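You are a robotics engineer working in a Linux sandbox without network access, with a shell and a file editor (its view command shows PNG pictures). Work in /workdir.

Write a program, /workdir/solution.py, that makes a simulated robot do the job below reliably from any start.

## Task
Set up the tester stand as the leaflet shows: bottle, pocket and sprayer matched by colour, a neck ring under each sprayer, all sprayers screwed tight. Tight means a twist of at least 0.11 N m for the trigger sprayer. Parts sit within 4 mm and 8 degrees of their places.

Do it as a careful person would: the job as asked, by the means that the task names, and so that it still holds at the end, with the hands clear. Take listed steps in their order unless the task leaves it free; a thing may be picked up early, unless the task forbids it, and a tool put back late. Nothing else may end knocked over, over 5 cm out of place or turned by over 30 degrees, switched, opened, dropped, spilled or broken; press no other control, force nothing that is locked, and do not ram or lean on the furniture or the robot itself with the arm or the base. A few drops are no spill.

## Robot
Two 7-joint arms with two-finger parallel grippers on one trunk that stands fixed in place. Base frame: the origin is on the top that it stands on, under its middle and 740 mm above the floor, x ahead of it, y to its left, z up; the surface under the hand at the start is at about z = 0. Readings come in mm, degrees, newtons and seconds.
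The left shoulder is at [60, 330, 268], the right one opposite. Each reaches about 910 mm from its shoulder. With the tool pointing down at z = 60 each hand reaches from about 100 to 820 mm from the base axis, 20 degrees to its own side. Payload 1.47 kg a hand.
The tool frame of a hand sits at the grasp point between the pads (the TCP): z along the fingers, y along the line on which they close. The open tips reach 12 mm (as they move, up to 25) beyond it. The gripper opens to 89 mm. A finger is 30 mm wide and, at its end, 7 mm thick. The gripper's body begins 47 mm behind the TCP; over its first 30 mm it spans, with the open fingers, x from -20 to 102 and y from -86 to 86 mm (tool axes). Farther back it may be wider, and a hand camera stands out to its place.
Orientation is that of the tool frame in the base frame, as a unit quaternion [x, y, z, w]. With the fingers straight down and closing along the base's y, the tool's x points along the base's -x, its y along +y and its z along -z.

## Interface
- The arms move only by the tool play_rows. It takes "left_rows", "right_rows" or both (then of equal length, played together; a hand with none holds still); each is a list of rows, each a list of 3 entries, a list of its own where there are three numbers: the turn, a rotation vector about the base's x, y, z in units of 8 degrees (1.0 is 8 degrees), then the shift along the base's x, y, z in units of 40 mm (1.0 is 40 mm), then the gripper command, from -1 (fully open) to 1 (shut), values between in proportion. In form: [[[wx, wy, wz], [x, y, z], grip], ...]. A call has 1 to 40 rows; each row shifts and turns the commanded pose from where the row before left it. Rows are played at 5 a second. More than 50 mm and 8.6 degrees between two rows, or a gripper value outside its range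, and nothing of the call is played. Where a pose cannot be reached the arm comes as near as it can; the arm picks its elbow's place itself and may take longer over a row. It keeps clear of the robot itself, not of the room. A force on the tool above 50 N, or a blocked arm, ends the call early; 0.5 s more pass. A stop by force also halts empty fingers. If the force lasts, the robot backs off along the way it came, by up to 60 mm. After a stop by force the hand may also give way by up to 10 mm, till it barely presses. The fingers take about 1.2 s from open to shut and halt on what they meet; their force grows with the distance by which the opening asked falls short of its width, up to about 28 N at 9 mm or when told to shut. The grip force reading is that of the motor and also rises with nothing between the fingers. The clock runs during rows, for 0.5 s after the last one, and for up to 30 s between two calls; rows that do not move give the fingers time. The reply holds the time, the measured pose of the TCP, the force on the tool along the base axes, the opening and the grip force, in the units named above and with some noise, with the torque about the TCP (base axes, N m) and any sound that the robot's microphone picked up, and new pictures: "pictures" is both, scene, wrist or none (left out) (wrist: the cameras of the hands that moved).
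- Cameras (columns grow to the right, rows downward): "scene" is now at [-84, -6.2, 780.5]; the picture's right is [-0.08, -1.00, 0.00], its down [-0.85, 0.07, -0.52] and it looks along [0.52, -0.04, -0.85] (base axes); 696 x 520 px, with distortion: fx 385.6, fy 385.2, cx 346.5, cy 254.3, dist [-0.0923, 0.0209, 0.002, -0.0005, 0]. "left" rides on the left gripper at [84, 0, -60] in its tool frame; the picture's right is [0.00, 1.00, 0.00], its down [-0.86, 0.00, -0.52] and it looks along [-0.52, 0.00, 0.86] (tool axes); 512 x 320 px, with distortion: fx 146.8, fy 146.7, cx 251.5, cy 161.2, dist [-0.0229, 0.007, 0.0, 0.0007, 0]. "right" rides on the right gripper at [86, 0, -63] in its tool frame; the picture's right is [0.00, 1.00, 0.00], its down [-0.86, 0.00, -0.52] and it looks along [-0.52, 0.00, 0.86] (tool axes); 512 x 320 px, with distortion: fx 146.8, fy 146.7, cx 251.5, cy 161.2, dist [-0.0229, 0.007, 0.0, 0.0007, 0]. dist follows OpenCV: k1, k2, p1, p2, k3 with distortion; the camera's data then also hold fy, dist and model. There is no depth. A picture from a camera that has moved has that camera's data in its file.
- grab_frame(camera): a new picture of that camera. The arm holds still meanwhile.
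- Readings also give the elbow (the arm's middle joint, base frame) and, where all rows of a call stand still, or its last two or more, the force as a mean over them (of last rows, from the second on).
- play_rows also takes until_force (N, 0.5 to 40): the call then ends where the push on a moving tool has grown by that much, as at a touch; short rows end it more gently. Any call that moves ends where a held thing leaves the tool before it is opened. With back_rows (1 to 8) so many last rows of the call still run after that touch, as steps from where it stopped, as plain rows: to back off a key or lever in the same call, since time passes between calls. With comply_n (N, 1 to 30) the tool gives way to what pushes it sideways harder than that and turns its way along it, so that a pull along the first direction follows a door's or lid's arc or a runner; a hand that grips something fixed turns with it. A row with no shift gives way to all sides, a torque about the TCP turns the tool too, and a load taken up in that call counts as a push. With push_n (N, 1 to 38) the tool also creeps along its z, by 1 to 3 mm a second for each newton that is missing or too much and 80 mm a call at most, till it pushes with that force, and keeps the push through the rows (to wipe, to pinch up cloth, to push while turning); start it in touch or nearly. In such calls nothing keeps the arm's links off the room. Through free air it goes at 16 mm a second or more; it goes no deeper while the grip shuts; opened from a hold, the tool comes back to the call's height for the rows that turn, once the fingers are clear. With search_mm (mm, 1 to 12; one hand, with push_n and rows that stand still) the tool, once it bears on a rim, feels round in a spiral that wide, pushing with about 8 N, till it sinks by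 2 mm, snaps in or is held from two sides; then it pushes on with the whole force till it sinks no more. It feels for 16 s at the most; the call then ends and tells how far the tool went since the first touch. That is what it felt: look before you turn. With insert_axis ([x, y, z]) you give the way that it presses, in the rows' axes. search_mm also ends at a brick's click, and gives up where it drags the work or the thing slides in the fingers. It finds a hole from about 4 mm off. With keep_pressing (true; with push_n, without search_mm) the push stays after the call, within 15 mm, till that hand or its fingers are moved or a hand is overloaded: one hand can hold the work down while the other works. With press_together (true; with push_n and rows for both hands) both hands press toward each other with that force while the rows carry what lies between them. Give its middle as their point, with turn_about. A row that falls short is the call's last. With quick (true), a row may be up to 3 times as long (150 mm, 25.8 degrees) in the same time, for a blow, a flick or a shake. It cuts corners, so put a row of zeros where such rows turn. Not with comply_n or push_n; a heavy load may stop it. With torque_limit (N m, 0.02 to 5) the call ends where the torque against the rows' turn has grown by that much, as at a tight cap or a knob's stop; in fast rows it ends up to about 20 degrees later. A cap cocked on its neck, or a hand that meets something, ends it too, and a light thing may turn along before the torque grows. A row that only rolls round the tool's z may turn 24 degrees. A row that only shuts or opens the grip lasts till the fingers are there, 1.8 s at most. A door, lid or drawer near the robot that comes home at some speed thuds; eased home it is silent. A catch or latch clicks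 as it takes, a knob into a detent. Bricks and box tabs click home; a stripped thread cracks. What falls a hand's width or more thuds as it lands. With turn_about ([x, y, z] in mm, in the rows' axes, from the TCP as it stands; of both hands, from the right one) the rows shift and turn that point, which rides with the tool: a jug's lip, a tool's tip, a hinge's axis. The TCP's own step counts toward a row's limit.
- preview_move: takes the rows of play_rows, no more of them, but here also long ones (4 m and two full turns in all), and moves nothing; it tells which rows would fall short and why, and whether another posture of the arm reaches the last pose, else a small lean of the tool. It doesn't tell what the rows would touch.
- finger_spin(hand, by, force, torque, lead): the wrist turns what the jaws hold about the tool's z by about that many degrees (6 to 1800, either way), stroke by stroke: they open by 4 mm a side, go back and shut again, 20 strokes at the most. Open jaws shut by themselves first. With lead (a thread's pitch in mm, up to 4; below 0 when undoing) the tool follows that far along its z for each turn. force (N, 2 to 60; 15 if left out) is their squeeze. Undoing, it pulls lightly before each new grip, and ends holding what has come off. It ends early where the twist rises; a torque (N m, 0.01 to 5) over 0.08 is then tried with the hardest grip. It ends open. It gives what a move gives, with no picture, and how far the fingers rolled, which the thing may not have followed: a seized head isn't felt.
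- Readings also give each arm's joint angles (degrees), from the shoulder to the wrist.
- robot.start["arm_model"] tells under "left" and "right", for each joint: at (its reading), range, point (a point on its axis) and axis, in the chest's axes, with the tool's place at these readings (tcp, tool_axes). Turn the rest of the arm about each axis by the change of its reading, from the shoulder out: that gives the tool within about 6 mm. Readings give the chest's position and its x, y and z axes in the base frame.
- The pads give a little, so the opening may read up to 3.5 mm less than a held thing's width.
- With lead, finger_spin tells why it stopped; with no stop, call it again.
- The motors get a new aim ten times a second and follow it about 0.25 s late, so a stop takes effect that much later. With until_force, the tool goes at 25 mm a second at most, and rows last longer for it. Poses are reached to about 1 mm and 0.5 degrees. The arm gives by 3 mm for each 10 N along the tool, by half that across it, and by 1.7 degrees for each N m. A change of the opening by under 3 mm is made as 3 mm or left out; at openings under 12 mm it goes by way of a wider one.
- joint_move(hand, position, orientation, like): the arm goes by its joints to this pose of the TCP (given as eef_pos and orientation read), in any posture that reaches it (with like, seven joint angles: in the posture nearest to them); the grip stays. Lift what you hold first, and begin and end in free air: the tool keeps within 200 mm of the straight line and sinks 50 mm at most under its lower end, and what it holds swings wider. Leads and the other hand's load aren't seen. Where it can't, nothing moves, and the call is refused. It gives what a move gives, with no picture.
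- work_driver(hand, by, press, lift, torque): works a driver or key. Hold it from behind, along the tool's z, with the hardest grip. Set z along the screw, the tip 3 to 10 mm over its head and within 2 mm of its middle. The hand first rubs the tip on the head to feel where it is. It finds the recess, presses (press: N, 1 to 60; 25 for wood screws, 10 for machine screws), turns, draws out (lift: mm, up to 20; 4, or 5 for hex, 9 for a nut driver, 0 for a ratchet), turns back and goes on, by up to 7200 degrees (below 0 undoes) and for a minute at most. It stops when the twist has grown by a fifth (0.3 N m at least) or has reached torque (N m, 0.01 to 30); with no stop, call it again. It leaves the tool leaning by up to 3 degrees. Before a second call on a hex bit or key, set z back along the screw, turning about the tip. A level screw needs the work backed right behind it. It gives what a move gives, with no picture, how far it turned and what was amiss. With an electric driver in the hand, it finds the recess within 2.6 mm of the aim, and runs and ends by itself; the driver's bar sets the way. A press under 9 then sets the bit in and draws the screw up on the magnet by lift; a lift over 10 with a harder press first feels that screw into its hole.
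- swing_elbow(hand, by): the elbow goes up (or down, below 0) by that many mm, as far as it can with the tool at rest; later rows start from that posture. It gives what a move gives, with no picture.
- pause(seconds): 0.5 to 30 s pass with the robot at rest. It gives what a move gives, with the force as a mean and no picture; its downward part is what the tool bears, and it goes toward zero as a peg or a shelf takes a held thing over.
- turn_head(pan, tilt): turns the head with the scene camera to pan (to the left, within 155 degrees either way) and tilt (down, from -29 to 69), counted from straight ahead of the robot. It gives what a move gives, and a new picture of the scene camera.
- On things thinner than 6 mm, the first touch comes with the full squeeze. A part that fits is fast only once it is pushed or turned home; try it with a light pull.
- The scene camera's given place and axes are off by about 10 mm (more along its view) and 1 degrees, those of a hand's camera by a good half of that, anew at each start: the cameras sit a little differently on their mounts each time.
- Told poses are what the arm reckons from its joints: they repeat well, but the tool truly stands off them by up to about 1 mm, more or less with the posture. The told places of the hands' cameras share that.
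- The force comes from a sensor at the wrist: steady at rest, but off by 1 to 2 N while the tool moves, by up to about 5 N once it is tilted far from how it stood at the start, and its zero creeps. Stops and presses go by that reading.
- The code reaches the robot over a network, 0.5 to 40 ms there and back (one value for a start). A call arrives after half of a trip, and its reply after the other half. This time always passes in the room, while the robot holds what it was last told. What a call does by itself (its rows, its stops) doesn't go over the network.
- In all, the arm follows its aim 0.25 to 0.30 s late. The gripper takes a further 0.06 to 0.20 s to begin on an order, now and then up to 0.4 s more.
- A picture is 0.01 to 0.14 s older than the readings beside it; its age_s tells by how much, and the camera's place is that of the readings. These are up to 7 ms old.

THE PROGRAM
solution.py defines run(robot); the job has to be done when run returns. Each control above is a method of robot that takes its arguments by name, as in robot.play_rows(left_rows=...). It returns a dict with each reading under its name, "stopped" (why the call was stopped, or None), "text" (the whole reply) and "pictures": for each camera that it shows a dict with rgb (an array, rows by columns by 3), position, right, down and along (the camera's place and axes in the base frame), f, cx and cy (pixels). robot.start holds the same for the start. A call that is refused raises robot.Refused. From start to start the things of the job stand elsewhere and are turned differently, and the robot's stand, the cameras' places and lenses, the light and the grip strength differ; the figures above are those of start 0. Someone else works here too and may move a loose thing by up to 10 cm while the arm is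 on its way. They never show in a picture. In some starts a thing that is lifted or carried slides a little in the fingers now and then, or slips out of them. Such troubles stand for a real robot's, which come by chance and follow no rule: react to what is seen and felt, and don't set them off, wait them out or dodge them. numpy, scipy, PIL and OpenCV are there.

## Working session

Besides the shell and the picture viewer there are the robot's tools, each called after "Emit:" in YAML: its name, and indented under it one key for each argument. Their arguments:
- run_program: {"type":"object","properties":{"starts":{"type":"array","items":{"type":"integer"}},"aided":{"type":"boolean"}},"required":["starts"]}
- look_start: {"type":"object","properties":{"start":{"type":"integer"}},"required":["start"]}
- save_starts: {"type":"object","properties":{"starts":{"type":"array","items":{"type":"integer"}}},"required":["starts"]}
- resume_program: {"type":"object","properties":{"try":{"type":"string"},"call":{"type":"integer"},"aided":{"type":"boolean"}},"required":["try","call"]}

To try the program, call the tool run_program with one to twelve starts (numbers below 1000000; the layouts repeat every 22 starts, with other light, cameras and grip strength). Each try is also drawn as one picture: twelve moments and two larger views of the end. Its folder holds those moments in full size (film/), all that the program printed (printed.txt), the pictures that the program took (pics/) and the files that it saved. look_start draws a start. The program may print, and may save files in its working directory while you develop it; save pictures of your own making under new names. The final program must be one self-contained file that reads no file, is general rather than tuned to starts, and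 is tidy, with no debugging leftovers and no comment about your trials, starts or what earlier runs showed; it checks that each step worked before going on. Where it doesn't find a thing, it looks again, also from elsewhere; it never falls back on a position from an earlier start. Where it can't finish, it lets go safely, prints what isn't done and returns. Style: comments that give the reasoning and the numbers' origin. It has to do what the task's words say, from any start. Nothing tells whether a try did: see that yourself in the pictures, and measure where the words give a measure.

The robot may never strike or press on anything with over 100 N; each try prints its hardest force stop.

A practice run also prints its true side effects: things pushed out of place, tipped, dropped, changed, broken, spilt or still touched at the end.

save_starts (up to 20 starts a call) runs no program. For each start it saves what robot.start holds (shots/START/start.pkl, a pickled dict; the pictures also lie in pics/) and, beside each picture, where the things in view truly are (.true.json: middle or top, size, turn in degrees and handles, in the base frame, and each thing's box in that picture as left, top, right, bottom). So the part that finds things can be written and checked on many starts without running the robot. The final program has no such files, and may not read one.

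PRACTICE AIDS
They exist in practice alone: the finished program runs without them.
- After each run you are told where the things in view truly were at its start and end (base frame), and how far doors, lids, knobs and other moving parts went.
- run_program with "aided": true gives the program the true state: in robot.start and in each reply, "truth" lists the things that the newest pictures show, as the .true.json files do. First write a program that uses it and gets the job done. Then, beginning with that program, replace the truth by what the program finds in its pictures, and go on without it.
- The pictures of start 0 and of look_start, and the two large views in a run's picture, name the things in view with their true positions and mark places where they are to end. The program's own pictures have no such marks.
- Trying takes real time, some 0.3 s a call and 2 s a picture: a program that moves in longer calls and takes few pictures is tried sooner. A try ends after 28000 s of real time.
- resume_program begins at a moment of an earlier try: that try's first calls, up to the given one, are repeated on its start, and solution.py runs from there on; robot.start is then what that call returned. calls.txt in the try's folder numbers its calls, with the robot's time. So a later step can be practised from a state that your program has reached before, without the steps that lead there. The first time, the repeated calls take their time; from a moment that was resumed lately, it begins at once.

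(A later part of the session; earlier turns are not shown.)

```bash
cd /workdir/dev; cat s8_hands.py
```

```text
from s7_bench import *  #DEV

# ---------------------------------------------------------------- picking up and handing over

# The tool's pose in the thing's frame, and whether the thing can be put in its place with this grasp.
Grasp = collections.namedtuple('Grasp', 'pose width cost placing')
BACK = shift(z=-80)     # from here the hand camera has the grasp point in the middle of its picture
NEAR = shift(z=-42)     # here the fingertips are just clear of the thing, whatever the grasp
Pick = collections.namedtuple('Pick', 'hand grasp opening back', defaults=[BACK])
# How far each kind goes down from where it first meets its place.
ENTRY = {'bottle': POCKET_DEPTH, 'ring': MOUTH - SHOULDER, 'sprayer': TUBE + 3, 'post': SOCKET_DEPTH,
         'sign': SIGN_DEPTH}
HOVER = 12.0


def grasps_at(tips, approach, closing, width, yaws=(0,), tilts=(0,), cost=0.0, placing=False):
    """Grasps with the fingertips at tips, turned about the thing's z, and tilted both ways about the closing line.

    Tilted, the leading corner of a finger (30 mm wide) keeps that depth and moves toward the middle.
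    """
    grasps = []
    for yaw, tilt, side in itertools.product(yaws, {*tilts, *np.negative(tilts)}, (1, -1)):
        axes, slope = np.eye(4), math.sin(math.radians(tilt))
        axes[:3, :3] = np.c_[np.cross(closing, approach) * side, closing * side, approach]
        pose = turn(Z, yaw) @ at(tips, axes) @ shift(12 * slope, 0, -15 * abs(slope)) @ turn(Y, tilt)
        grasps.append(Grasp(pose @ shift(z=-tip_depth(width)), width, cost + abs(tilt) / 15, placing))
    return grasps


@functools.cache
def grasps_of(kind):
    """Tilted grasps reach under the rack, and near an arm's foot, where its elbow cannot fold enough."""
    half_round, both_sides = range(0, 180, 15), (0, 180)
    if kind == 'bottle':        # by the neck; by the body if it has fallen over
        return (grasps_at(Z * (SHOULDER + 3), -Z, Y, 24, half_round, (0, 20, 35), placing=True)
                + grasps_at((12, 0, 70), X, Y, 63.4, both_sides, (0, 30, 45))
                + grasps_at((0, 12, 70), Y, X, 42, both_sides, (0, 30, 45)))
    if kind == 'ring':          # upright, upside down and on its side
        return (grasps_at(Z * 3, -Z, Y, 39.5, half_round, (0, 15, 28), placing=True)
                + grasps_at(Z * 3, -Z, Y, 39.5, half_round, (45, 58))
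                + grasps_at(Z * 15, Z, Y, 40.7, half_round, (0, 20, 35, 45, 58))
                + grasps_at((7, 0, 9), X, Y, 40, range(0, 360, 15), (0, 20))
                + grasps_at((-3, 0, 9), X, Z, 18, range(0, 360, 15), cost=1)
                + grasps_at((-11, 0, 9), X, Z, 18, range(0, 360, 15), cost=3))
    if kind == 'sprayer':
        # With the camera at the nozzle's end, the trigger would hide the tube.
        grasps = [grasp for grasp in grasps_at(Z * 29, -Z, Y, 26, placing=True) if grasp.pose[0, 0] > 0]
        for z, yaw, beyond in itertools.product((-30, -52, -74, -95), (0, 12, -12, 25, -25, 45, -45), (12, 7)):
            grasps += grasps_at((0, beyond, z), Y, X, 4.2, (yaw, yaw + 180), (0, 20, 40, 60),
                                abs(yaw) / 12 + abs(z + 45) / 50 + 6 / beyond)
        for side, beyond in itertools.product((1, -1), (9, 2)):     # by the head, only to draw it into the open
            grasps += grasps_at((-8.4, beyond * side, 41), Y * side, X, 76, (0,), (0, 20, 40, 60), 6 + 4 / beyond)
            grasps += grasps_at((19, beyond * side, 27), Y * side, Z, 53.5, (0,), (0, 20, 40), 7 + 4 / beyond)
        return grasps
    if kind == 'post':
        grasps = [grasp for end in (1, -1) for grasp in grasps_at(Z * 92 * end, -Z * end, Y, 16, (0, 90), placing=True)]
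        for z in (0, 35, -35, 70, -70):
            grasps += grasps_at((5, 0, z), X, Y, 16, range(0, 360, 90), (0, 25, 45), abs(z) / 40)
        return grasps
    return (grasps_at(Z * 57, -Z, X, 4.6, tilts=(0, 20, 40, 55), placing=True)
            + grasps_at((7, 0, 10), X, Y, 24.7, both_sides, (0, 30, 45)))


def points_down(tool, within):
    return lean(tool) > 180 - within


def off_the_table(tool, opening):
    return (carried_points(opening, None, 4.0) @ tool[2, :3]).min() + tool[2, 3] > 2.3


def untidiness(thing):
    """The rank of the way in which the thing lies; a way that is not listed ranks last."""
    ups = [unit(up) for up, _ in rests_of(thing)]
    near = [any((thing.pose @ alike)[2, :3] @ up > 0.95 for alike in ALIKE[thing.kind]) for up in ups]
    return (near + [True]).index(True)


def handiest_rest(thing, grip, opening):
    """The rank and pose of the handiest way in which the thing can be set down with this grip."""
    ups = list(enumerate(up for up, _ in rests_of(thing)))
    if thing.kind == 'ring':        # it is so flat that it falls back on its base from a slant of up to 67 degrees
        ups[1:1] = [(0, moved(turn(Y, slant), Z)) for slant in (25, 45)]
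    for rank, up in ups:
        rest = resting(thing.shape, up)
        rest = min((rest @ alike for alike in ALIKE[thing.kind]), key=lambda pose: (pose @ inverse(grip))[2, 2])
        if points_down(rest @ inverse(grip), 66) and off_the_table(rest @ inverse(grip), opening):
            return rank, rest
    return math.inf, None


def strain(joints):
    """Grows as the last joint nears its limit, the elbow folds up or straightens, or the wrist straightens."""
    return ((joints[6] / 130) ** 2 + max(joints[3] - 152, 0) / 6 + max(55 - joints[3], 0) / 15
            + max(25 - abs(joints[5]), 0) / 10)


def rights(thing, grasp):
    """Whether a bottle, ring or sign that has fallen over can be set down in a handier way with this grasp."""
    return (thing.kind in ('bottle', 'ring', 'sign')
            and handiest_rest(thing, inverse(grasp.pose), grasp.width)[0] < untidiness(thing))


class Hands:
    """Gets a thing into a hand that can put it in its place."""

    def __init__(self, bench):
        self.bench, self.robot = bench, bench.robot
        self.grasp = None       # how the thing in hand was gripped
        self.righting = False   # whether it was gripped only to be set down the right way up
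        self.tried = []         # tool poses that were tried in this step and have not got it done
        DEBUG.hands = self  #DEV

    # ------------------------------------------------------------ planning

    def times_tried(self, tool):
        return sum(apart(tool, pose) < 15 and angle_between(tool, pose) < 12 for pose in self.tried)

    def picks(self, hand, thing):
        """The grasps for which the hand has room and which its arm can reach, best first."""
        arm, space, ranked = self.robot.arms[hand], self.bench.space(hand, thing), []
        for grasp in grasps_of(thing.kind):
            tool = thing.pose @ grasp.pose
            joints = arm.posture(tool) if points_down(tool, 68) and off_the_table(tool, grasp.width) else None
            for spare in () if joints is None else (22, 12):
                opening = min(grasp.width + spare, WIDE)
                gap = space.gap(moved(tool, carried_points(opening, None, 4.0)), enough=12)
                if gap > 3.5:
                    cost = grasp.cost + 15 / min(gap, 12) + 20 / spare + strain(joints) + 1.5 * self.times_tried(tool)
                    ranked.append((cost, Pick(hand, grasp, opening)))
                if gap >= 12:
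                    break
        return [pick for _, pick in sorted(ranked, key=lambda entry: entry[0])]

    def way_out(self, hand, thing, grasp):
        """The shifts by which the gripped thing comes free, or None: a sprayer may lie partly under the rack."""
        if lean(thing.pose) < 30:       # an upright sprayer's tube hangs in the rack
            return [Z * (TUBE + 15 if thing.kind == 'sprayer' else 10)]
        space, lifted = self.bench.space(hand, thing), raised(thing.pose @ grasp.pose, 10)
        joints, points = space.arm.posture(lifted), moved(inverse(grasp.pose), thing.shape.cloud(4.0)[0])
        for distance, azimuth in [(0, 0), *itertools.product((5, 12, 25, 55, 90, 140), range(0, 360, 20))]:
            aside = moved(turn(Z, azimuth), X * distance)
            corner = shift(*aside) @ lifted
            poses = leg(lifted, corner, 5) + leg(corner, raised(corner, 130), 5)
            # It may lie against something, so its first 10 mm do not count.
            if (all(space.gap(moved(pose, points), enough=4) > 3.5 for pose in poses if apart(pose, lifted) > 10)
                    and joints is not None and space.follow(joints, poses[::3], grasp.width, 3) is not None):
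                return [Z * 10, aside, Z * 130] if distance else [Z * 140]
        return None

    def with_a_way(self, hand, thing, picks):
        """Those of picks with a free way there and out again."""
        start, itself = self.robot.joints(hand), Space(self.robot.arms[hand], [thing])
        space, everything = self.bench.space(hand, thing), self.bench.space(hand)
        for pick in picks:
            tool = thing.pose @ pick.grasp.pose
            if not (itself.fits(tool, pick.opening, 1.5) and self.way_out(hand, thing, pick.grasp)):
                continue
            for ready in (tool @ BACK, raised(tool @ NEAR, 40)):        # the elbow may not fold enough for the first
                way, poses = everything.route(start, ready, pick.opening), leg(ready, tool @ NEAR) + leg(tool @ NEAR, tool)
                if way and space.follow(way.joints, poses, pick.opening, 3) is not None:
                    yield pick._replace(back=inverse(tool) @ ready)
                    break

    def placement(self, hand, thing, grip, goals):
        """Of the poses in which the thing may end, the one that this hand and grip reach most easily. Or None."""
        arm, options = self.robot.arms[hand], []
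        for goal in goals:
            tool = goal @ inverse(grip)
            above = raised(tool, ENTRY[thing.kind] + HOVER)
            joints = arm.posture(above) if points_down(tool, 70) else None
            if joints is not None:
                # The post is best held so that it swings across the head camera's view.
                options.append((strain(joints) + 3 * abs(tool[0, 0]) * (thing.kind == 'post'), joints, leg(above, tool), goal))
        arm_parts = self.bench.parked_parts(other(hand))
        # The fingers go close by the things that carry the place.
        for _, joints, poses, goal in sorted(options, key=lambda option: option[0]):
            hosts = [host for host in self.bench.known() if np.linalg.norm((host.pose - goal)[:2, 3]) < 15]
            if self.bench.space(hand, thing, *hosts, arm_parts=arm_parts).follow(joints, poses, 50, 6) is not None:
                return goal
        return None

    def meetings(self, giver, thing, grip, opening, goals):
        """Ways for the other hand to take the thing over and place it, as (the giver's pose, the taker's pick)."""
        bench, taker, arms = self.bench, other(giver), self.robot.arms
        alone = Space(arms[taker], [Thing('hand', hand_shape(round(opening)), inverse(grip))])
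        picks = [Pick(taker, grasp, grasp.width + 24) for grasp in grasps_of(thing.kind) if grasp.placing and not grasp.cost]
        picks = [pick for pick in picks if alone.fits(pick.grasp.pose, pick.opening, 4, table=False)
                 and self.placement(taker, thing, inverse(pick.grasp.pose), goals) is not None]
        # The farther apart the two hands, the better.
        picks.sort(key=lambda pick: -round(apart(pick.grasp.pose, inverse(grip)), -1))
        space = bench.space(giver, thing)
        for place, pick in itertools.product(MEETING_PLACES, picks[:4]):
            # The two tools make a V, each leaning toward its own side, with the giver's camera uppermost.
            tools = inverse(grip), pick.grasp.pose
            half = math.acos(np.clip(tools[0][:3, 2] @ tools[1][:3, 2], -1, 1)) / 2
            wanted = [(0, -arms[hand].side * math.sin(half), -math.cos(half)) for hand in (giver, taker)]
            square = turn(Rotation.align_vectors(wanted + [Z], [tools[0][:3, 2], tools[1][:3, 2], tools[0][:3, 0]],
                                                 (1, 1, 0.01))[0].as_rotvec(degrees=True))
            for swing in MEETING_SWINGS:
                pose = shift(*place) @ swing @ square @ shift(*-(tools[0] + tools[1])[:3, 3] / 2)
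                give, take = (pose @ tool for tool in tools)
                giving, ready = arms[giver].posture(give), arms[taker].posture(take @ BACK)
                if (giving is None or ready is None or max(strain(giving), strain(ready)) > 2 or self.times_tried(give)
                        or not space.admits([giving], opening, 20, thing.put(grip))):
                    continue
                room = bench.space(taker, thing, arm_parts=[MAST, *arms[giver].parts(giving, give, opening)])
                if (room.follow(ready, leg(take @ BACK, take), pick.opening, 4) is not None
                        and arms[giver].track(giving, leg(give, give @ BACK))):
                    yield give, pick

    def choose(self, things, goals):
        """The thing and pick that lead to one of goals in the fewest steps."""
        picks = functools.cache(self.picks)

        def options(suits, tries=2):
            for thing in things:
                for hand in self.bench.hands_for(thing.middle()):
                    suited = (pick for pick in picks(hand, thing)
                              if suits(thing, pick.grasp) and self.times_tried(thing.pose @ pick.grasp.pose) < tries)
                    for pick in itertools.islice(self.with_a_way(hand, thing, suited), 8):
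                        yield thing, pick, inverse(pick.grasp.pose)

        for thing, pick, grip in options(lambda thing, grasp: grasp.placing):
            if self.placement(pick.hand, thing, grip, goals) is not None:
                return thing, pick
        for thing, pick, _ in options(rights):
            return thing, pick
        for thing, pick, grip in options(lambda thing, grasp: not grasp.placing):
            if any(self.meetings(pick.hand, thing, grip, pick.grasp.width, goals)):
                return thing, pick
        for thing, pick, _ in options(lambda thing, grasp: True, math.inf):       # to move it to a better spot
            return thing, pick
        raise HemmedIn(f'no hand can get at the {things[0].name}')

    def in_the_way(self, thing):
        """The loose neighbours without any one of which a hand could get at the thing."""
        found = []
        for neighbour in self.bench.known(thing, *self.bench.fixed):
            if cdist(neighbour.points(), thing.points()).min() < 150:
                pose, neighbour.pose = neighbour.pose, None
                if any(any(self.with_a_way(hand, thing, self.picks(hand, thing))) for hand in HANDS):
                    found.append(neighbour)
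                neighbour.pose = pose
        return found

    # ------------------------------------------------------------ doing

    def grip(self, hand, thing, grasp):
        """Goes in, the last of it by touch, and shuts the fingers."""
        robot, tool = self.robot, thing.pose @ grasp.pose
        robot.go(hand, tool @ NEAR, exact=True)
        if robot.touch(hand, tool, 5) and apart(robot.pose(hand), tool) > 3:
            robot.go(hand, tool @ NEAR)
            raise Trouble(f'the {hand} hand touched something on its way to the {thing.name}')
        opening = robot.asked[hand]
        robot.open_to(hand, max(grasp.width - 12, 0))       # 9 mm short of the width gives the full force
        DEBUG.log('  gripped', thing.name, robot.opening(hand), robot.force(hand), (inverse(robot.pose(hand)) @ tool)[:3, 3])  #DEV
        # The pads give by up to 3.5 mm.
        if not max(grasp.width - 5, 0.5) < robot.opening(hand) < grasp.width + 4:
            robot.open_to(hand, opening)
            robot.go(hand, tool @ NEAR)
            raise Trouble(f'the {hand} hand did not get hold of the {thing.name}')
        # Shutting, the pads draw the thing to the middle between them and turn it square to them.
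        missed = inverse(robot.pose(hand)) @ tool
        self.grasp = grasp
        self.bench.grips[hand] = thing, twist(np.r_[missed[:3, 3], rotvec(missed)] * (1, 0, 1, 0, 1, 0)) @ inverse(grasp.pose)

    def take(self, things, goals):
        """Grips one of things and tells with which hand. It looks again on arrival, as things get moved."""
        bench, robot = self.bench, self.robot
        for _ in range(5):
            if all(thing.pose is None for thing in things):
                bench.seek(things[0])
            bench.seek_all()
            thing, (hand, grasp, opening, back) = self.choose([thing for thing in things if thing.pose is not None], goals)
            DEBUG.tag = 'pick'; DEBUG.log('pick', thing.name, hand, (thing.pose @ grasp.pose)[:3, 3], f'tilt {180 - lean(thing.pose @ grasp.pose):.0f}', opening, grasp.cost)  #DEV
            planned = thing.pose
            self.tried.append(planned @ grasp.pose)
            robot.open_to(hand, opening)
            bench.travel(hand, planned @ grasp.pose @ back)
            views = [robot.view(hand)]
            if not bench.refresh(views, thing):
                self.tried.pop()
                bench.find(views, around(planned[:3, 3], 300))
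            elif offset(thing, planned, thing.pose) < 10 and bench.space(hand, thing).fits(thing.pose @ grasp.pose, opening, 2):
                self.righting = rights(thing, grasp)
                self.grip(hand, thing, grasp)
                return hand
        raise Trouble(f'the {thing.name} was never where it had been seen')

    def pick_up(self, things, goals):
        """Lifts one of things by touch, and puts it back if it catches on something. Tells with which hand."""
        hand = self.take(things, goals)
        robot, thing, way = self.robot, self.bench.grips[hand][0], []
        for step in self.way_out(hand, thing, self.grasp) or [Z * 140]:
            DEBUG.log('  way out', step) if not step[2] else 0  #DEV
            way.append(robot.pose(hand))
            if robot.touch(hand, shift(*step) @ way[-1], 8):
                if robot.holds(hand):
                    for pose in reversed(way):
                        robot.touch(hand, pose, 5)
                    self.let_go(hand)
                raise Trouble(f'the {thing.name} did not come free')
        return hand

    def let_go(self, hand):
        self.bench.known()
        del self.bench.grips[hand]
        self.robot.open_to(hand, min(self.robot.opening(hand) + 20, WIDE))
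        with contextlib.suppress(Balked):       # the other arm may be in the way of the last of it
            self.robot.go(hand, self.robot.pose(hand) @ shift(z=-60))

    def hand_over(self, giver, goals):
        """Tells whether there was a way."""
        bench, robot, taker = self.bench, self.robot, other(giver)
        thing, grip = bench.grips[giver]
        bench.park(taker)
        space = bench.space(giver)
        for give, pick in self.meetings(giver, thing, grip, robot.opening(giver), goals):
            if bench.route(giver, give, space):
                break
        else:
            return False
        DEBUG.tag = 'over'; DEBUG.log('hand over', thing.name, give[:3, 3])  #DEV
        self.tried.append(give)
        robot.open_to(taker, pick.opening)
        bench.travel(giver, give)
        for _ in range(3):
            ready = robot.pose(giver) @ bench.grips[giver][1] @ pick.grasp.pose @ BACK
            bench.travel(taker, ready)
            bench.measure(giver, taker, ACROSS_HAND)
            if apart(thing.pose @ pick.grasp.pose @ BACK, ready) < 10:
                break
        self.grip(taker, thing, pick.grasp)
        self.let_go(giver)
        bench.park(giver)
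        return True

    def set_down(self, hand):
        """Puts the held thing on a free spot that both hands reach with ease, or an upright sprayer in the rack."""
        bench, robot = self.bench, self.robot
        thing, grip = bench.grips[hand]
        space, rest = bench.space(hand), handiest_rest(thing, grip, robot.opening(hand))[1]
        if rest is None:
            hover = TUBE + HOVER
            poses = sorted((hole for hole in bench.rack_holes() if space.gap(moved(hole, [Z * 30])) > 25),
                           key=lambda hole: -apart(hole, thing.pose))
        else:
            hover, spots = 25, sorted(itertools.product(range(140, 580, 40), range(-520, 560, 40)),
                                      key=lambda spot: math.dist(spot, (260, 0)))
            poses = (shift(*spot) @ turn(Z, yaw) @ rest for spot in spots for yaw in range(0, 360, 45))
            poses = (pose for pose in poses if space.gap(thing.put(pose).points(), enough=50) > 45)
        for tool in (pose @ inverse(grip) for pose in poses):
            joints = None if self.times_tried(tool) else space.arm.posture(tool)
            if joints is not None and strain(joints) < 2 and bench.route(hand, raised(tool, hover), space):
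                DEBUG.log('set down', thing.name, (tool @ grip)[:3, 3], f'lean {lean(tool @ grip):.0f}')  #DEV
                self.tried.append(tool)
                bench.travel(hand, raised(tool, hover))
                robot.touch(hand, raised(tool, -1), 3)
                if apart(robot.pose(hand), tool) > 15:
                    raise Trouble(f'the {thing.name} met something on its way down')
                self.let_go(hand)
                if thing.kind == 'ring':        # it rocks or rolls to rest, so it is looked for anew
                    bench.forget(thing)
                return
        raise Trouble(f'there is no free spot for the {thing.name}')

    def fetch(self, things, goals):
        """Gives the hand that holds one of things, and the pose among goals in which it can put it."""
        bench = self.bench
        for _ in range(7):
            try:
                hand = next(iter(bench.grips), None) or self.pick_up(things, goals)
            except HemmedIn:
                neighbours = [each for thing in things if thing.pose is not None for each in self.in_the_way(thing)]
                if not neighbours:
                    raise
                hand = self.pick_up(neighbours, [])
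            wanted = bench.grips[hand][0] in things
            goal = self.placement(hand, *bench.grips[hand], goals) if wanted and self.grasp.placing else None
            if goal is not None:
                return hand, goal
            if not wanted or self.grasp.placing or self.righting or not self.hand_over(hand, goals):
                self.set_down(hand)
        raise Trouble(f'no hand gets the {things[0].name} to its place')

    def recover(self):
        """After trouble: notes what has left the fingers, frees what is not carried and gets the hands some room."""
        bench, robot = self.bench, self.robot
        robot.call('pause', seconds=2)      # for what fell to come to rest
        bench.known()
        for hand in HANDS:
            if hand in bench.grips:
                robot.open_to(hand, robot.asked[hand])      # a stop halts the fingers; empty ones now shut
            if hand in bench.grips and not robot.holds(hand):
                DEBUG.log('  dropped', robot.pose(hand)[:3, 3], [(t['centre'], t['tilt']) for t in DEBUG.truth if bench.grips[hand][0].kind in t['name']])  #DEV
                bench.forget(bench.grips.pop(hand)[0])
            elif hand not in bench.grips and robot.holds(hand):
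                robot.open_to(hand, min(robot.opening(hand) + 16, WIDE))
        if len(bench.grips) == 2:       # the giver's grasp is the older one
            self.let_go(next(iter(bench.grips)))
        for hand in HANDS:
            if not bench.space(hand, arm_parts=[MAST]).fits(robot.pose(hand), robot.opening(hand), 10, bench.load(hand)):
                bench.back_off(hand)


# Hand-overs are made low and in front of the stand if there is room, so that little can fall far.
MEETING_PLACES = [(x, y, z) for z in (230, 320, 410) for x in (260, 350, 440) for y in (0, -110, 110)]
MEETING_SWINGS = [turn(Z, yaw) @ turn(Y, -pitch) @ turn(X, roll)
                  for pitch in (0, 30, -30, 60) for yaw, roll in ((0, 0), (0, 20), (0, -20), (25, 0), (-25, 0))]
```

```bash
cd /workdir/dev; cat s0_debug.py s2_shapes.py s4_arm.py dv.py t9.py sm.sh lg.sh; ls ../; ls ../runs 2>/dev/null | tail
```

```text
import pickle as _pickle, time as _time, sys  #DEV
class DEBUG:  #DEV
    truth = []; n = 0; tag = ''; save = True; t0 = _time.time()  #DEV
    @classmethod  #DEV
    def snap(c, cam, pic, last, robot):  #DEV
        if c.save: _pickle.dump(dict(pic=pic, state=c.state(robot), truth=c.truth, last={k: v for k, v in last.items() if k not in ('pictures', 'text')}), open(f'snap{c.n:03d}_{cam}_{c.tag}.pkl', 'wb'))  #DEV
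        c.n += 1  #DEV
    @classmethod  #DEV
    def state(c, robot):  #DEV
        b = c.bench; b.known()  #DEV
        return dict(poses=[t.pose for t in b.things], cams={k: v.error for k, v in robot.cameras.items()}, grips={h: (b.things.index(t), g) for h, (t, g) in b.grips.items()}, fixed=[b.things.index(t) for t in b.fixed], asked=dict(robot.asked), grasp=c.hands.grasp and tuple(c.hands.grasp), screwed={b.things.index(t): a for t, a in c.job.screwed.items()}, start={k: robot.controls.start[k] for k in ('arm_model', 'chest position')})  #DEV
    @classmethod  #DEV
    def log(c, *a):  #DEV
        import numpy  #DEV
        print(f'[{c.n:3d} {_time.time() - c.t0:4.0f}s]', *(numpy.array2string(x, precision=2 if abs(x).max() < 3 else 1, suppress_small=True) if isinstance(x, numpy.ndarray) else f'{x:.2f}' if isinstance(x, float) else x for x in a), file=open('log.txt', 'a'))  #DEV
    @classmethod  #DEV
    def off(c, robot, thing):  #DEV
        import numpy  #DEV
        t = [numpy.array(t['centre']) for t in c.truth if thing.kind in t['name']]  #DEV
        return '' if not t else 'off ' + numpy.array2string(min((thing.middle() - p for p in t), key=numpy.linalg.norm), precision=1, suppress_small=True)  #DEV
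    saved = None  #DEV
    @classmethod  #DEV
    def wrap(c, controls):  #DEV
        if c.saved is None: return controls  #DEV
        import base64  #DEV
        c.saved = _pickle.loads(base64.b64decode(c.saved))  #DEV
        class Proxy:  #DEV
            start = {**controls.start, **c.saved['start']}  #DEV
            def __getattr__(self, name): return getattr(controls, name)  #DEV
        return Proxy()  #DEV
    @classmethod  #DEV
    def restore(c, job):  #DEV
        s, b = c.saved, job.bench  #DEV
        if s is None: return  #DEV
        import numpy  #DEV
        A = lambda p: None if p is None else numpy.array(p)  #DEV
        c.n = s['n']; b.survey = lambda: None  #DEV
        for t, p in zip(b.things, s['poses']): t.pose = A(p)  #DEV
        for k, e in s['cams'].items(): job.robot.cameras[k].error = A(e)  #DEV
        b.grips = {h: (b.things[i], A(g)) for h, (i, g) in s['grips'].items()}; b.fixed = {b.things[i] for i in s['fixed']}  #DEV
        job.robot.asked = s['asked']; job.screwed = {b.things[i]: a for i, a in s.get('screwed', {}).items()}; job.hands.grasp = s['grasp'] and Grasp(A(s['grasp'][0]), *s['grasp'][1:])  #DEV
from s1_geom import *  #DEV

# ---------------------------------------------------------------- the things
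# Sizes are measured from close pictures. Each thing's frame is the one it has on the finished
# stand, whose x runs from the front row to the back row.

SEATS = {'white': (-58, -58, 8), 'red': (-58, 58, 8), 'green': (58, -58, 38), 'blue': (58, 58, 38)}
POCKET_DEPTH, SOCKET_FLOOR, SOCKET_DEPTH = 33.7, 8.0, 36.6
SHOULDER, MOUTH = 126.0, 159.5      # heights on a bottle
TUBE, HEAD_TOP = 108.0, 54.0        # below and above the rim of a sprayer's collar
POST_LENGTH, SIGN_DEPTH = 250.0, 20.0
RACK_TOP, RACK_HOLES = 122.5, (-90, -30, 30, 90)


def pocket(a, b, depth, seat):
    """Walls 3.6 mm thick round an opening of a by b, bevelled inward at the top."""
    return hollow(oblong(a, b, 0), oblong(a + 7.2, b + 7.2, 0), oblong(a + 7.6, b + 7.6, depth),
                  oblong(a, b, depth - 3)) + seat


def stand_shape():
    return Shape(('slate', block(195, 230, 0, 8)), ('slate', block(70, 208, 8, 38, 58.7)),
                 ('steel', pocket(17.4, 17.4, SOCKET_DEPTH, (0, 0, SOCKET_FLOOR))),
                 *((colour, pocket(45.6, 65.9, POCKET_DEPTH, seat)) for colour, seat in SEATS.items()))


def rack_shape():
    parts = [('steel', block(40, 250, 110.5, RACK_TOP))]
    for y in (-118, 118):
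        parts += [('steel', block(40, 13, 4, 110.5, 0, y)), ('steel', block(70, 22, 0, 4, 0, y))]
    parts += [('dark', rod(9.7, RACK_TOP - 1, RACK_TOP + 0.1, 3) + (0, y, 0)) for y in RACK_HOLES]
    return Shape(*parts)


def leaflet_shape():
    """A board that leans back by 29 degrees, with the dark view from above at its lower right."""
    return Shape(('dark', moved(turn(Y, 29), block(4, 91, 26, 106, 0, -151))),
                 ('paper', moved(turn(Y, 29), block(3, 420, 0, 303))))


def bottle_shape(colour):
    body = solid(rounded(39, 60.5, 10, 0), rounded(42, 63.4, 11, 3), rounded(42, 63.4, 11, 95), circle(42, SHOULDER))
    neck = solid(circle(24, SHOULDER), circle(24, MOUTH), circle(18, MOUTH))
    return Shape((colour, body), ([colour] * 3 + ['dark'], neck), ('print', block(43, 39, 52, 91)))


def ring_shape():
    return Shape(('yellow', hollow(circle(33, 0), circle(40.7, 0), circle(34.5, 18), circle(26.3, 18))))


def sprayer_shape(colour):
    head = [(-33.5, 36.6), (-14.6, 29.5), (19.2, 27.7), (29.7, 31.7), (27.6, 43.5), (14.1, HEAD_TOP), (-34, HEAD_TOP)]
    trigger = [(-28.7, 31), (-32, 8.8), (-40.1, -8.6), (-38, -9.8), (-27.9, 8.4), (-21, 31)]
    return Shape((colour, slab(head, 25.2)), (colour, rod(31.5, 0.5, 16.5)), ('white', rod(18, 16.5, 28, 3)),
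                 ('white', rod(4.2, -TUBE, 0.5, 2)), ('white', slab(trigger, 10.5)),
                 ('white', block(12.4, 15.5, 38.2, 52.8, -40.2)))


def post_shape():
    return Shape(('post', block(16, 16, -POST_LENGTH / 2, POST_LENGTH / 2)))


def sign_shape():
    return Shape(('red', block(4.6, 130, 25, 89)), ('red', block(24.7, 24.7, 0, 25)))
from s1_geom import *  #DEV

# ---------------------------------------------------------------- the robot's build

WIDE = 88.8             # the gripper's full opening
LENS = np.array([85.0, 0.0, -61.0])     # the hand camera's place and line of sight in the tool frame
SIGHT = unit([-0.52, 0.0, 0.86])

# Balls that enclose the right arm (the left is its mirror image): the last joint that moves each, its
# middle with all joints at zero and counted from the arm's foot, and its radius. They are sized on the
# arm's outline in the pictures. The lower arm and the hand can swing against the column.
COLUMN = ([(0, (0, 0, 0), 70)] + [(0, (0, 0, z), 55) for z in (55, 100, 145)] + [(0, (0, 20, 200), 60)]
          + [(0, (0, y, 268), 62) for y in (0, 60)] + [(1, (0, y, 335), 58) for y in (0, 50)])
UPPER_ARM = ([(1, (0, 0, z), 56) for z in (390, 440)] + [(2, (15, y, 495), 58) for y in (-25, 25)]
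             + [(2, (52, y, 560), 62) for y in (-55, 0, 55)] + [(3, (5, y, 625), 58) for y in (-30, 30)])
LOWER_ARM = ([(3, (-25, 0, z), 52) for z in (685, 735, 785)]
             + [(4, (-25, y, z), 52) for y in (-35, 35) for z in (845, 902)]
             + [(5, (-65, 0, 902), 52), (5, (-101, 0, 902), 52), (5, (-101, 0, 950), 50), (6, (-101, 0, 995), 48)])
BALLS = COLUMN + UPPER_ARM + LOWER_ARM
# The head camera's mast: its foot, its bracket, the pole that leans back and the head.
MAST = Thing('mast', Shape(('robot', rod(112, 0, 60)), ('robot', block(180, 60, 45, 105, -35)),
                           ('robot', solid(oblong(44, 40, 100), oblong(44, 40, 700, -120))),
                           ('robot', block(150, 130, 680, 860, -95))), shift())


def tip_depth(opening):
    """How far the fingertips stand beyond the TCP: they swing on links 55 mm long."""
    return math.sqrt(55 ** 2 - (opening / 2 - 8.9) ** 2) - 30


@functools.lru_cache(None)
def hand_shape(opening):
    """The gripper at a whole number of mm of opening, with the hump on its back, its camera and the bracket."""
    tip, pad, knuckle = tip_depth(opening), opening / 2, 42 + (WIDE - opening) / 12
    parts = [solid(rounded(78, 100, 36, -150, 2), rounded(70, 108, 26, -95, 2), rounded(42, 90, 12, -47, 2))]
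    for side in (1, -1):
        parts.append(solid(*(oblong(a, outer - inner, tip - back, 0, side * (pad + (inner + outer) / 2))
                             for a, inner, outer, back in ((34, 30 - pad, knuckle, 84), (34, 6, knuckle, 62),
                                                           (34, 0, 26, 42), (30, 0, 12, 34), (30, 0, 11, 9),
                                                           (28, 0, 7, 0)))))
    parts += [block(25, 38, -120, -81, -42.5), block(36, 36, -82, -44, 86),
              slab([(30, -150), (55, -150), (100, -82), (75, -82)], 20)]
    return Shape(*(('robot', rings) for rings in parts))


@functools.lru_cache(None)
def ball_shape(radius):
    return Shape(('robot', ball(radius)))


class Arm:
    """Kinematics from the robot's own arm model."""

    def __init__(self, hand, start):
        model, chest = start['arm_model'][hand], np.array(start['chest position'])
        self.hand, self.side = hand, 1 if hand == 'left' else -1
        self.reference, self.limits = np.array(model['at']), np.array(model['range'])
        self.points, self.axes = model['point'] + chest, unit(model['axis'])
        self.foot = self.points[0] * (1, 1, 0)
        self.tcp = shift(*(model['tcp'] + chest)) @ turn(Rotation.from_matrix(
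            np.transpose(model['tool_axes'])).as_rotvec(degrees=True))
        zero = inverse(self.links(np.zeros(7)))
        self.carrier = np.array([link for link, _, _ in BALLS])
        self.middles = np.array([moved(zero[link], self.foot + (x, -self.side * y, z)) for link, (x, y, z), _ in BALLS])
        self.radii = np.array([radius for _, _, radius in BALLS], float)
        # Parked, the arm points outward with its hand 400 mm up and its last joint in mid range.
        self.parked = np.array([-80.0, -12.0, 0.0, 97.0, 0.0, 95.0, 0.0])

    def links(self, joints):
        """How each link has moved from the posture in which the model was given."""
        steps = np.tile(np.eye(4), (7, 1, 1))
        steps[:, :3, :3] = Rotation.from_rotvec(self.axes * np.radians(joints - self.reference)[:, None]).as_matrix()
        steps[:, :3, 3] = self.points - np.einsum('nij,nj->ni', steps[:, :3, :3], self.points)
        return np.array(list(itertools.accumulate(steps, np.matmul)))

    def tool(self, joints):
        return self.links(joints)[6] @ self.tcp

    def balls(self, joints):
        links = self.links(joints)[self.carrier]
        return np.einsum('nij,nj->ni', links[:, :3, :3], self.middles) + links[:, :3, 3]

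    def slack(self, joints):
        """Above 0 where all joints keep 5 degrees from their limits and the elbow 15 from straight (23 degrees)."""
        return min(np.min(np.ptp(self.limits, axis=1) / 2 - np.abs(joints - self.limits.mean(1))) - 5, joints[3] - 38)

    def solve(self, joints, pose, least_slack=0.0, free=np.ones(7), rounds=6):
        """Joints near these that reach pose, or None. Like the robot in its rows, it moves the joints least."""
        for _ in range(rounds):
            links = self.links(joints)
            tool = links[6] @ self.tcp
            spin = pose[:3, :3] @ tool[:3, :3].T
            # 200 mm count as much as one radian.
            error = np.r_[(pose[:3, 3] - tool[:3, 3]) / 200, (spin - spin.T)[(2, 0, 1), (1, 2, 0)] / 2]
            if error @ error < 1e-5 and np.trace(spin) > 2:
                return joints if self.slack(joints) > least_slack else None
            axes = np.einsum('nij,nj->ni', links[:, :3, :3], self.axes)
            points = np.einsum('nij,nj->ni', links[:, :3, :3], self.points) + links[:, :3, 3]
            rates = np.c_[np.cross(axes, tool[:3, 3] - points) / 200, axes] * free[:, None]
            change = np.degrees(rates @ np.linalg.solve(rates.T @ rates + 1e-4 * np.eye(6), error))
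            joints = wrap(joints + change * min(1, 25 / max(np.abs(change).max(), 1e-9)))
        return None

    def to_wrist(self, pose):
        """From the shoulder, 268 mm up, to the wrist, 247 mm behind the TCP."""
        return moved(pose, (0, 0, -247)) - self.foot - 268 * Z

    def drawn_in(self, pose):
        """The pose shifted level toward the shoulder, as far as is needed to reach it with ease."""
        x, y, z = self.to_wrist(pose)
        excess = math.hypot(x, y) - math.sqrt(max(700 ** 2 - z ** 2, 0))
        return shift(*unit((-x, -y, 0)) * max(excess, 0)) @ pose

    def posture(self, pose):
        """The joints that reach pose with the elbow straight up, or None."""
        x, y, z = self.to_wrist(pose)
        if math.hypot(x, y, z) > 730:
            return None
        joints = np.array([math.degrees(math.atan2(y, x)) * self.axes[0, 2], 10, 0, 100, 0, 70, 0])
        joints[6] = heading(inverse(self.tool(joints)) @ pose) * -self.side
        return self.solve(joints, pose, free=np.array([1, 1, 0, 1, 1, 1, 1]), rounds=25)

    def track(self, joints, poses):
        """The postures that follow poses from joints on, or None."""
        postures = [joints]
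        for pose in poses:
            postures.append(self.solve(postures[-1], pose, min(self.slack(joints) - 1, 0)))
            if postures[-1] is None:
                return None
        return postures

    def parts(self, joints, tool, opening, swell=0):
        """The arm, thicker by swell all round, and its hand as things."""
        return [Thing('hand', hand_shape(round(opening)), tool),
                *(Thing('arm', ball_shape(radius + swell), shift(*middle))
                  for middle, radius in zip(self.balls(joints), self.radii))]
# dev helpers for the final modules
from s9_job import *
from s2_shapes import *
import pickle,glob,time,re
np.set_printoptions(precision=1,suppress=True,linewidth=160)
class Ctl:
    class Refused(Exception): pass
def load(run,pat='snap*'):
    st=int(re.search(r'start(\d+)',run).group(1))
    c=Ctl(); c.start=pickle.load(open(f'/workdir/shots/{st%22}/start.pkl','rb')); r=Robot(c); V=[]
    for f in sorted(glob.glob(f'/workdir/runs/{run}/{pat}')):
        d=pickle.load(open(f,'rb')); r.reading=d['last']; n=f.split('/')[-1][:-4].split('_')
        v=View(d['pic'],r.cameras[n[1]],r.parts(*HANDS)); v.cam=n[1]; v.tag=n[2]; v.n=int(n[0][4:]); v.l=d['last']; V.append(v)
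    return r,V
def truth(st):
    import json
    return json.load(open(f'/workdir/shots/{st%22}/pics/000_scene.true.json'))['things']
def tile(v,th,ot=(),size=400,pad=8,whole=False):
    ot=list(ot); o=[v.outline(t,ot+th[:i]+th[i+1:]) for i,t in enumerate(th)]
    uv=np.vstack([a[1] for a in o]); nr=np.vstack([a[2] for a in o]); ex=np.vstack([a[3] for a in o])
    off,w=v.find_edges(uv,nr,ex,1.5) if len(uv) else (np.zeros(0),np.zeros(0))
    box=uv if len(uv)>3 else np.clip(v.project(th[0].points()),0,v.size)
    c=(box.min(0)+box.max(0))/2; h=(box.max(0)-box.min(0)).max()/2+pad; H=size
    if whole: c=v.size/2; h=v.size[0]/2; H=int(size*320/512)
    k=size/2/h*(1 if v.size[0]>600 else -1); m=np.array([size,H])/2
    im=cv2.warpAffine(np.clip(v.image[:,:,::-1]*190,0,255).astype(np.uint8),np.array([[k,0,m[0]-k*c[0]],[0,k,m[1]-k*c[1]]]),(size,H),flags=cv2.INTER_CUBIC)
    for p,g in zip(m+k*(uv-c),(w>0.4)&(np.abs(off)<0.9)): cv2.circle(im,(int(p[0]*16),int(p[1]*16)),12 if abs(k)<3 else 18,(255,0,255) if g else (255,255,0),-1,cv2.LINE_AA,4)
    cv2.putText(im,f'{getattr(v,"n","")} {th[0].name}',(3,12),0,0.4,(0,0,255),1)
    return im
def sheet(out,ims,cols):
    ims=list(ims)
    while len(ims)%cols: ims.append(np.zeros_like(ims[0]))
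    cv2.imwrite(out,np.vstack([np.hstack(ims[i:i+cols]) for i in range(0,len(ims),cols)]))
def err(c): return np.r_[c.error[:3,3],rotvec(c.error)*10]
def state(run,n):
    """bench and view as they were at log number n"""
    f=glob.glob(f'/workdir/runs/{run}/snap{n-1:03d}*')[0]; d=pickle.load(open(f,'rb')); st=int(re.search(r'start(\d+)',run).group(1))
    c=Ctl(); c.start=pickle.load(open(f'/workdir/shots/{st%22}/start.pkl','rb')); r=Robot(c); r.reading=d['last']; b=Bench(r); s=d['state']
    for t,p in zip(b.things,s['poses']): t.pose=p
    for k,e in s['cams'].items(): r.cameras[k].error=e
    b.grips={h:(b.things[i],g) for h,(i,g) in s['grips'].items()}; b.fixed={b.things[i] for i in s['fixed']}
    r.asked=dict(s['asked'])
    cam=f.split('/')[-1].split('_')[1]; v=View(d['pic'],r.cameras[cam],r.parts(*HANDS)); v.n=n; v.cam=cam; DEBUG.truth=d['truth']
    return r,b,v
def setjoints(r,h,j,opening=None):
    p=r.arms[h].tool(j); r.reading=dict(r.reading); r.reading[h+'_joint angles']=list(j); r.reading[h+'_eef_pos']=list(p[:3,3]); r.reading[h+'_orientation']=Rotation.from_matrix(p[:3,:3]).as_quat().tolist()
    if opening is not None: r.reading[h+'_grip_width']=opening
def why(sp,P,op,margin,load=None,tag=''):
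    arm=sp.arm
    if P is None: print('  ',tag,'track fails'); return False
    for k,q in enumerate(P):
        if sp.admits([q],op,margin,load): continue
        balls,radii,pose=arm.balls(q),arm.radii,arm.tool(q); column,lower=slice(len(COLUMN)),slice(-len(LOWER_ARM),None)
        hand=moved(pose,carried_points(op,load,4.)); near=np.vstack([np.c_[hand,np.full(len(hand),3.)],np.c_[balls[lower],radii[lower]]])
        g=[sp.gap(balls[i:i+1],radii[i]) for i in range(column.stop,len(balls))]; d,i=sp.tree.query(hand)
        print('  ',tag,f'{k}/{len(P)}',q,'column %.0f arm %.0f (ball %d) hand %.1f at'%((cdist(near[:,:3],balls[column])-near[:,3:]-radii[column]).min(),min(g),np.argmin(g)+column.stop,d.min()),sp.tree.data[i[d.argmin()]],'zmin %.0f xmax %.0f'%(hand[:,2].min(),hand[:,0].max())); return False
    return True
def whyroute(sp,j,goal,op,load=None):
    arm=sp.arm; start=arm.tool(j); print('goal',goal[:3,3],arm.posture(goal),sp.fits(goal,op,3,load))
    hang=max(-(carried_points(op,load,10.)@p[2,:3]).min() for p in (start,goal))
    for height in OVERHEAD+hang+np.array([0,40,80,120,170]):
        first,last=(p if p[2,3]>=height else arm.drawn_in(raised(p,height-p[2,3])) for p in (start,goal))
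        over=arm.posture(last); print(' h %.0f'%height,over,sp.fits(first,op,15,load),sp.fits(last,op,15,load))
        if over is None: continue
        why(sp,arm.track(over,leg(last,goal)),op,3,load,'down'); T=arm.track(j,leg(start,first)); why(sp,T,op,1,load,'up')
        if T: why(sp,np.linspace(T[-1],over,2+int(np.abs((over-T[-1])/SWING_STEP).max())),op,15,load,'swing')
from dv import *
def two(run,n):
    r,b,v=state(run,n); r1,b1,v1=state(run,n-1); return r,b,[v1,v]
def tp(): return [(t['centre'],t['tilt']) for t in DEBUG.truth if 'post' in t['name']]
if __name__=='__main__':
  # calibration from the survey's scene picture with the state at the first pick
  from mc import first
  r0,b0=first(16); r,b,v=state('028_start16',1); v.camera.error=r0.cameras['scene'].error.copy(); print('before',err(v.camera))
  t=time.time(); K=b0.known(); P=[x.pose for x in K]; fit([v],K,[],FIXED,cameras=[v.camera]); E1=v.camera.error; print('survey',err(v.camera),time.time()-t)
  for n in (70,73,75,77,79):
    for mode in range(4):
        r,b,V=two('029_start16',n); th,grip=b.grips['right' if 'right' in b.grips else 'left']; h=V[0].cam; tool=r.pose(h)
        if mode>=1: V[1].camera.error=E1
        if mode==2: fit(V[1:],list(b.fixed),[th],FIXED,cameras=[V[1].camera]); n==70 and print('now',err(V[1].camera))
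        W=V[:1] if mode==3 else V; res=[]
        for sl in SLIDES[:9]+[-SLIDES[2]]:
            s=th.put(tool@twist(sl)@grip); fit(W,[s],b.known(th),IN_HAND,(3,2,1.5,1.5),frame=tool@shift(z=10)); res.append((match(W,s,b.known(th))[0],s))
        q,s=max(res,key=lambda a:a[0]); print(n,mode,'%.2f'%q,s.middle()-tp()[0][0],'lean %.1f'%lean(s.pose),tp()[0][1])
#!/bin/bash
# sm.sh RUN-prefix : short summary of the unusual events
for d in /workdir/runs/$1*; do echo "== $(basename $d) $(grep -c ' placed ' $d/log.txt) placed, pressed $(grep -c ' pressed ' $d/log.txt), twist $(grep -B1 ' placed .* sprayer' $d/log.txt | grep tighten | awk '{printf "%.0f/%.2f ", $(NF-2), $(NF-1)}') $(tail -1 $d/log.txt | cut -c1-12)"
grep -E 'TROUBLE|dropped|balked|no way|back off|set down' $d/log.txt | sed -e 's/  */ /g; s/\[ /[/g; s/ \]/]/g' | cut -c1-${W:-200} | head -${2:-12}
awk '/ stand \[/{f=1} f && / find /' $d/log.txt | sed -e 's/  */ /g; s/\[ /[/g; s/ \]/]/g' | cut -c1-170 | head -${3:-4}
done
#!/bin/bash
# lg.sh RUN [tail] [grep -v pattern]
grep '^\[' /workdir/runs/$1/log.txt | grep -v -E "${3:-\] find}" | sed -e 's/  */ /g; s/\[ /[/g; s/ \]/]/g' | cut -c1-${W:-170} | tail -${2:-40}
dev
pics
runs
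shots
solution.py
start0
v
026_start3
027_start11
027_start12
027_start13
027_start9
028_start14
028_start15
028_start16
028_start17
029_start16
```

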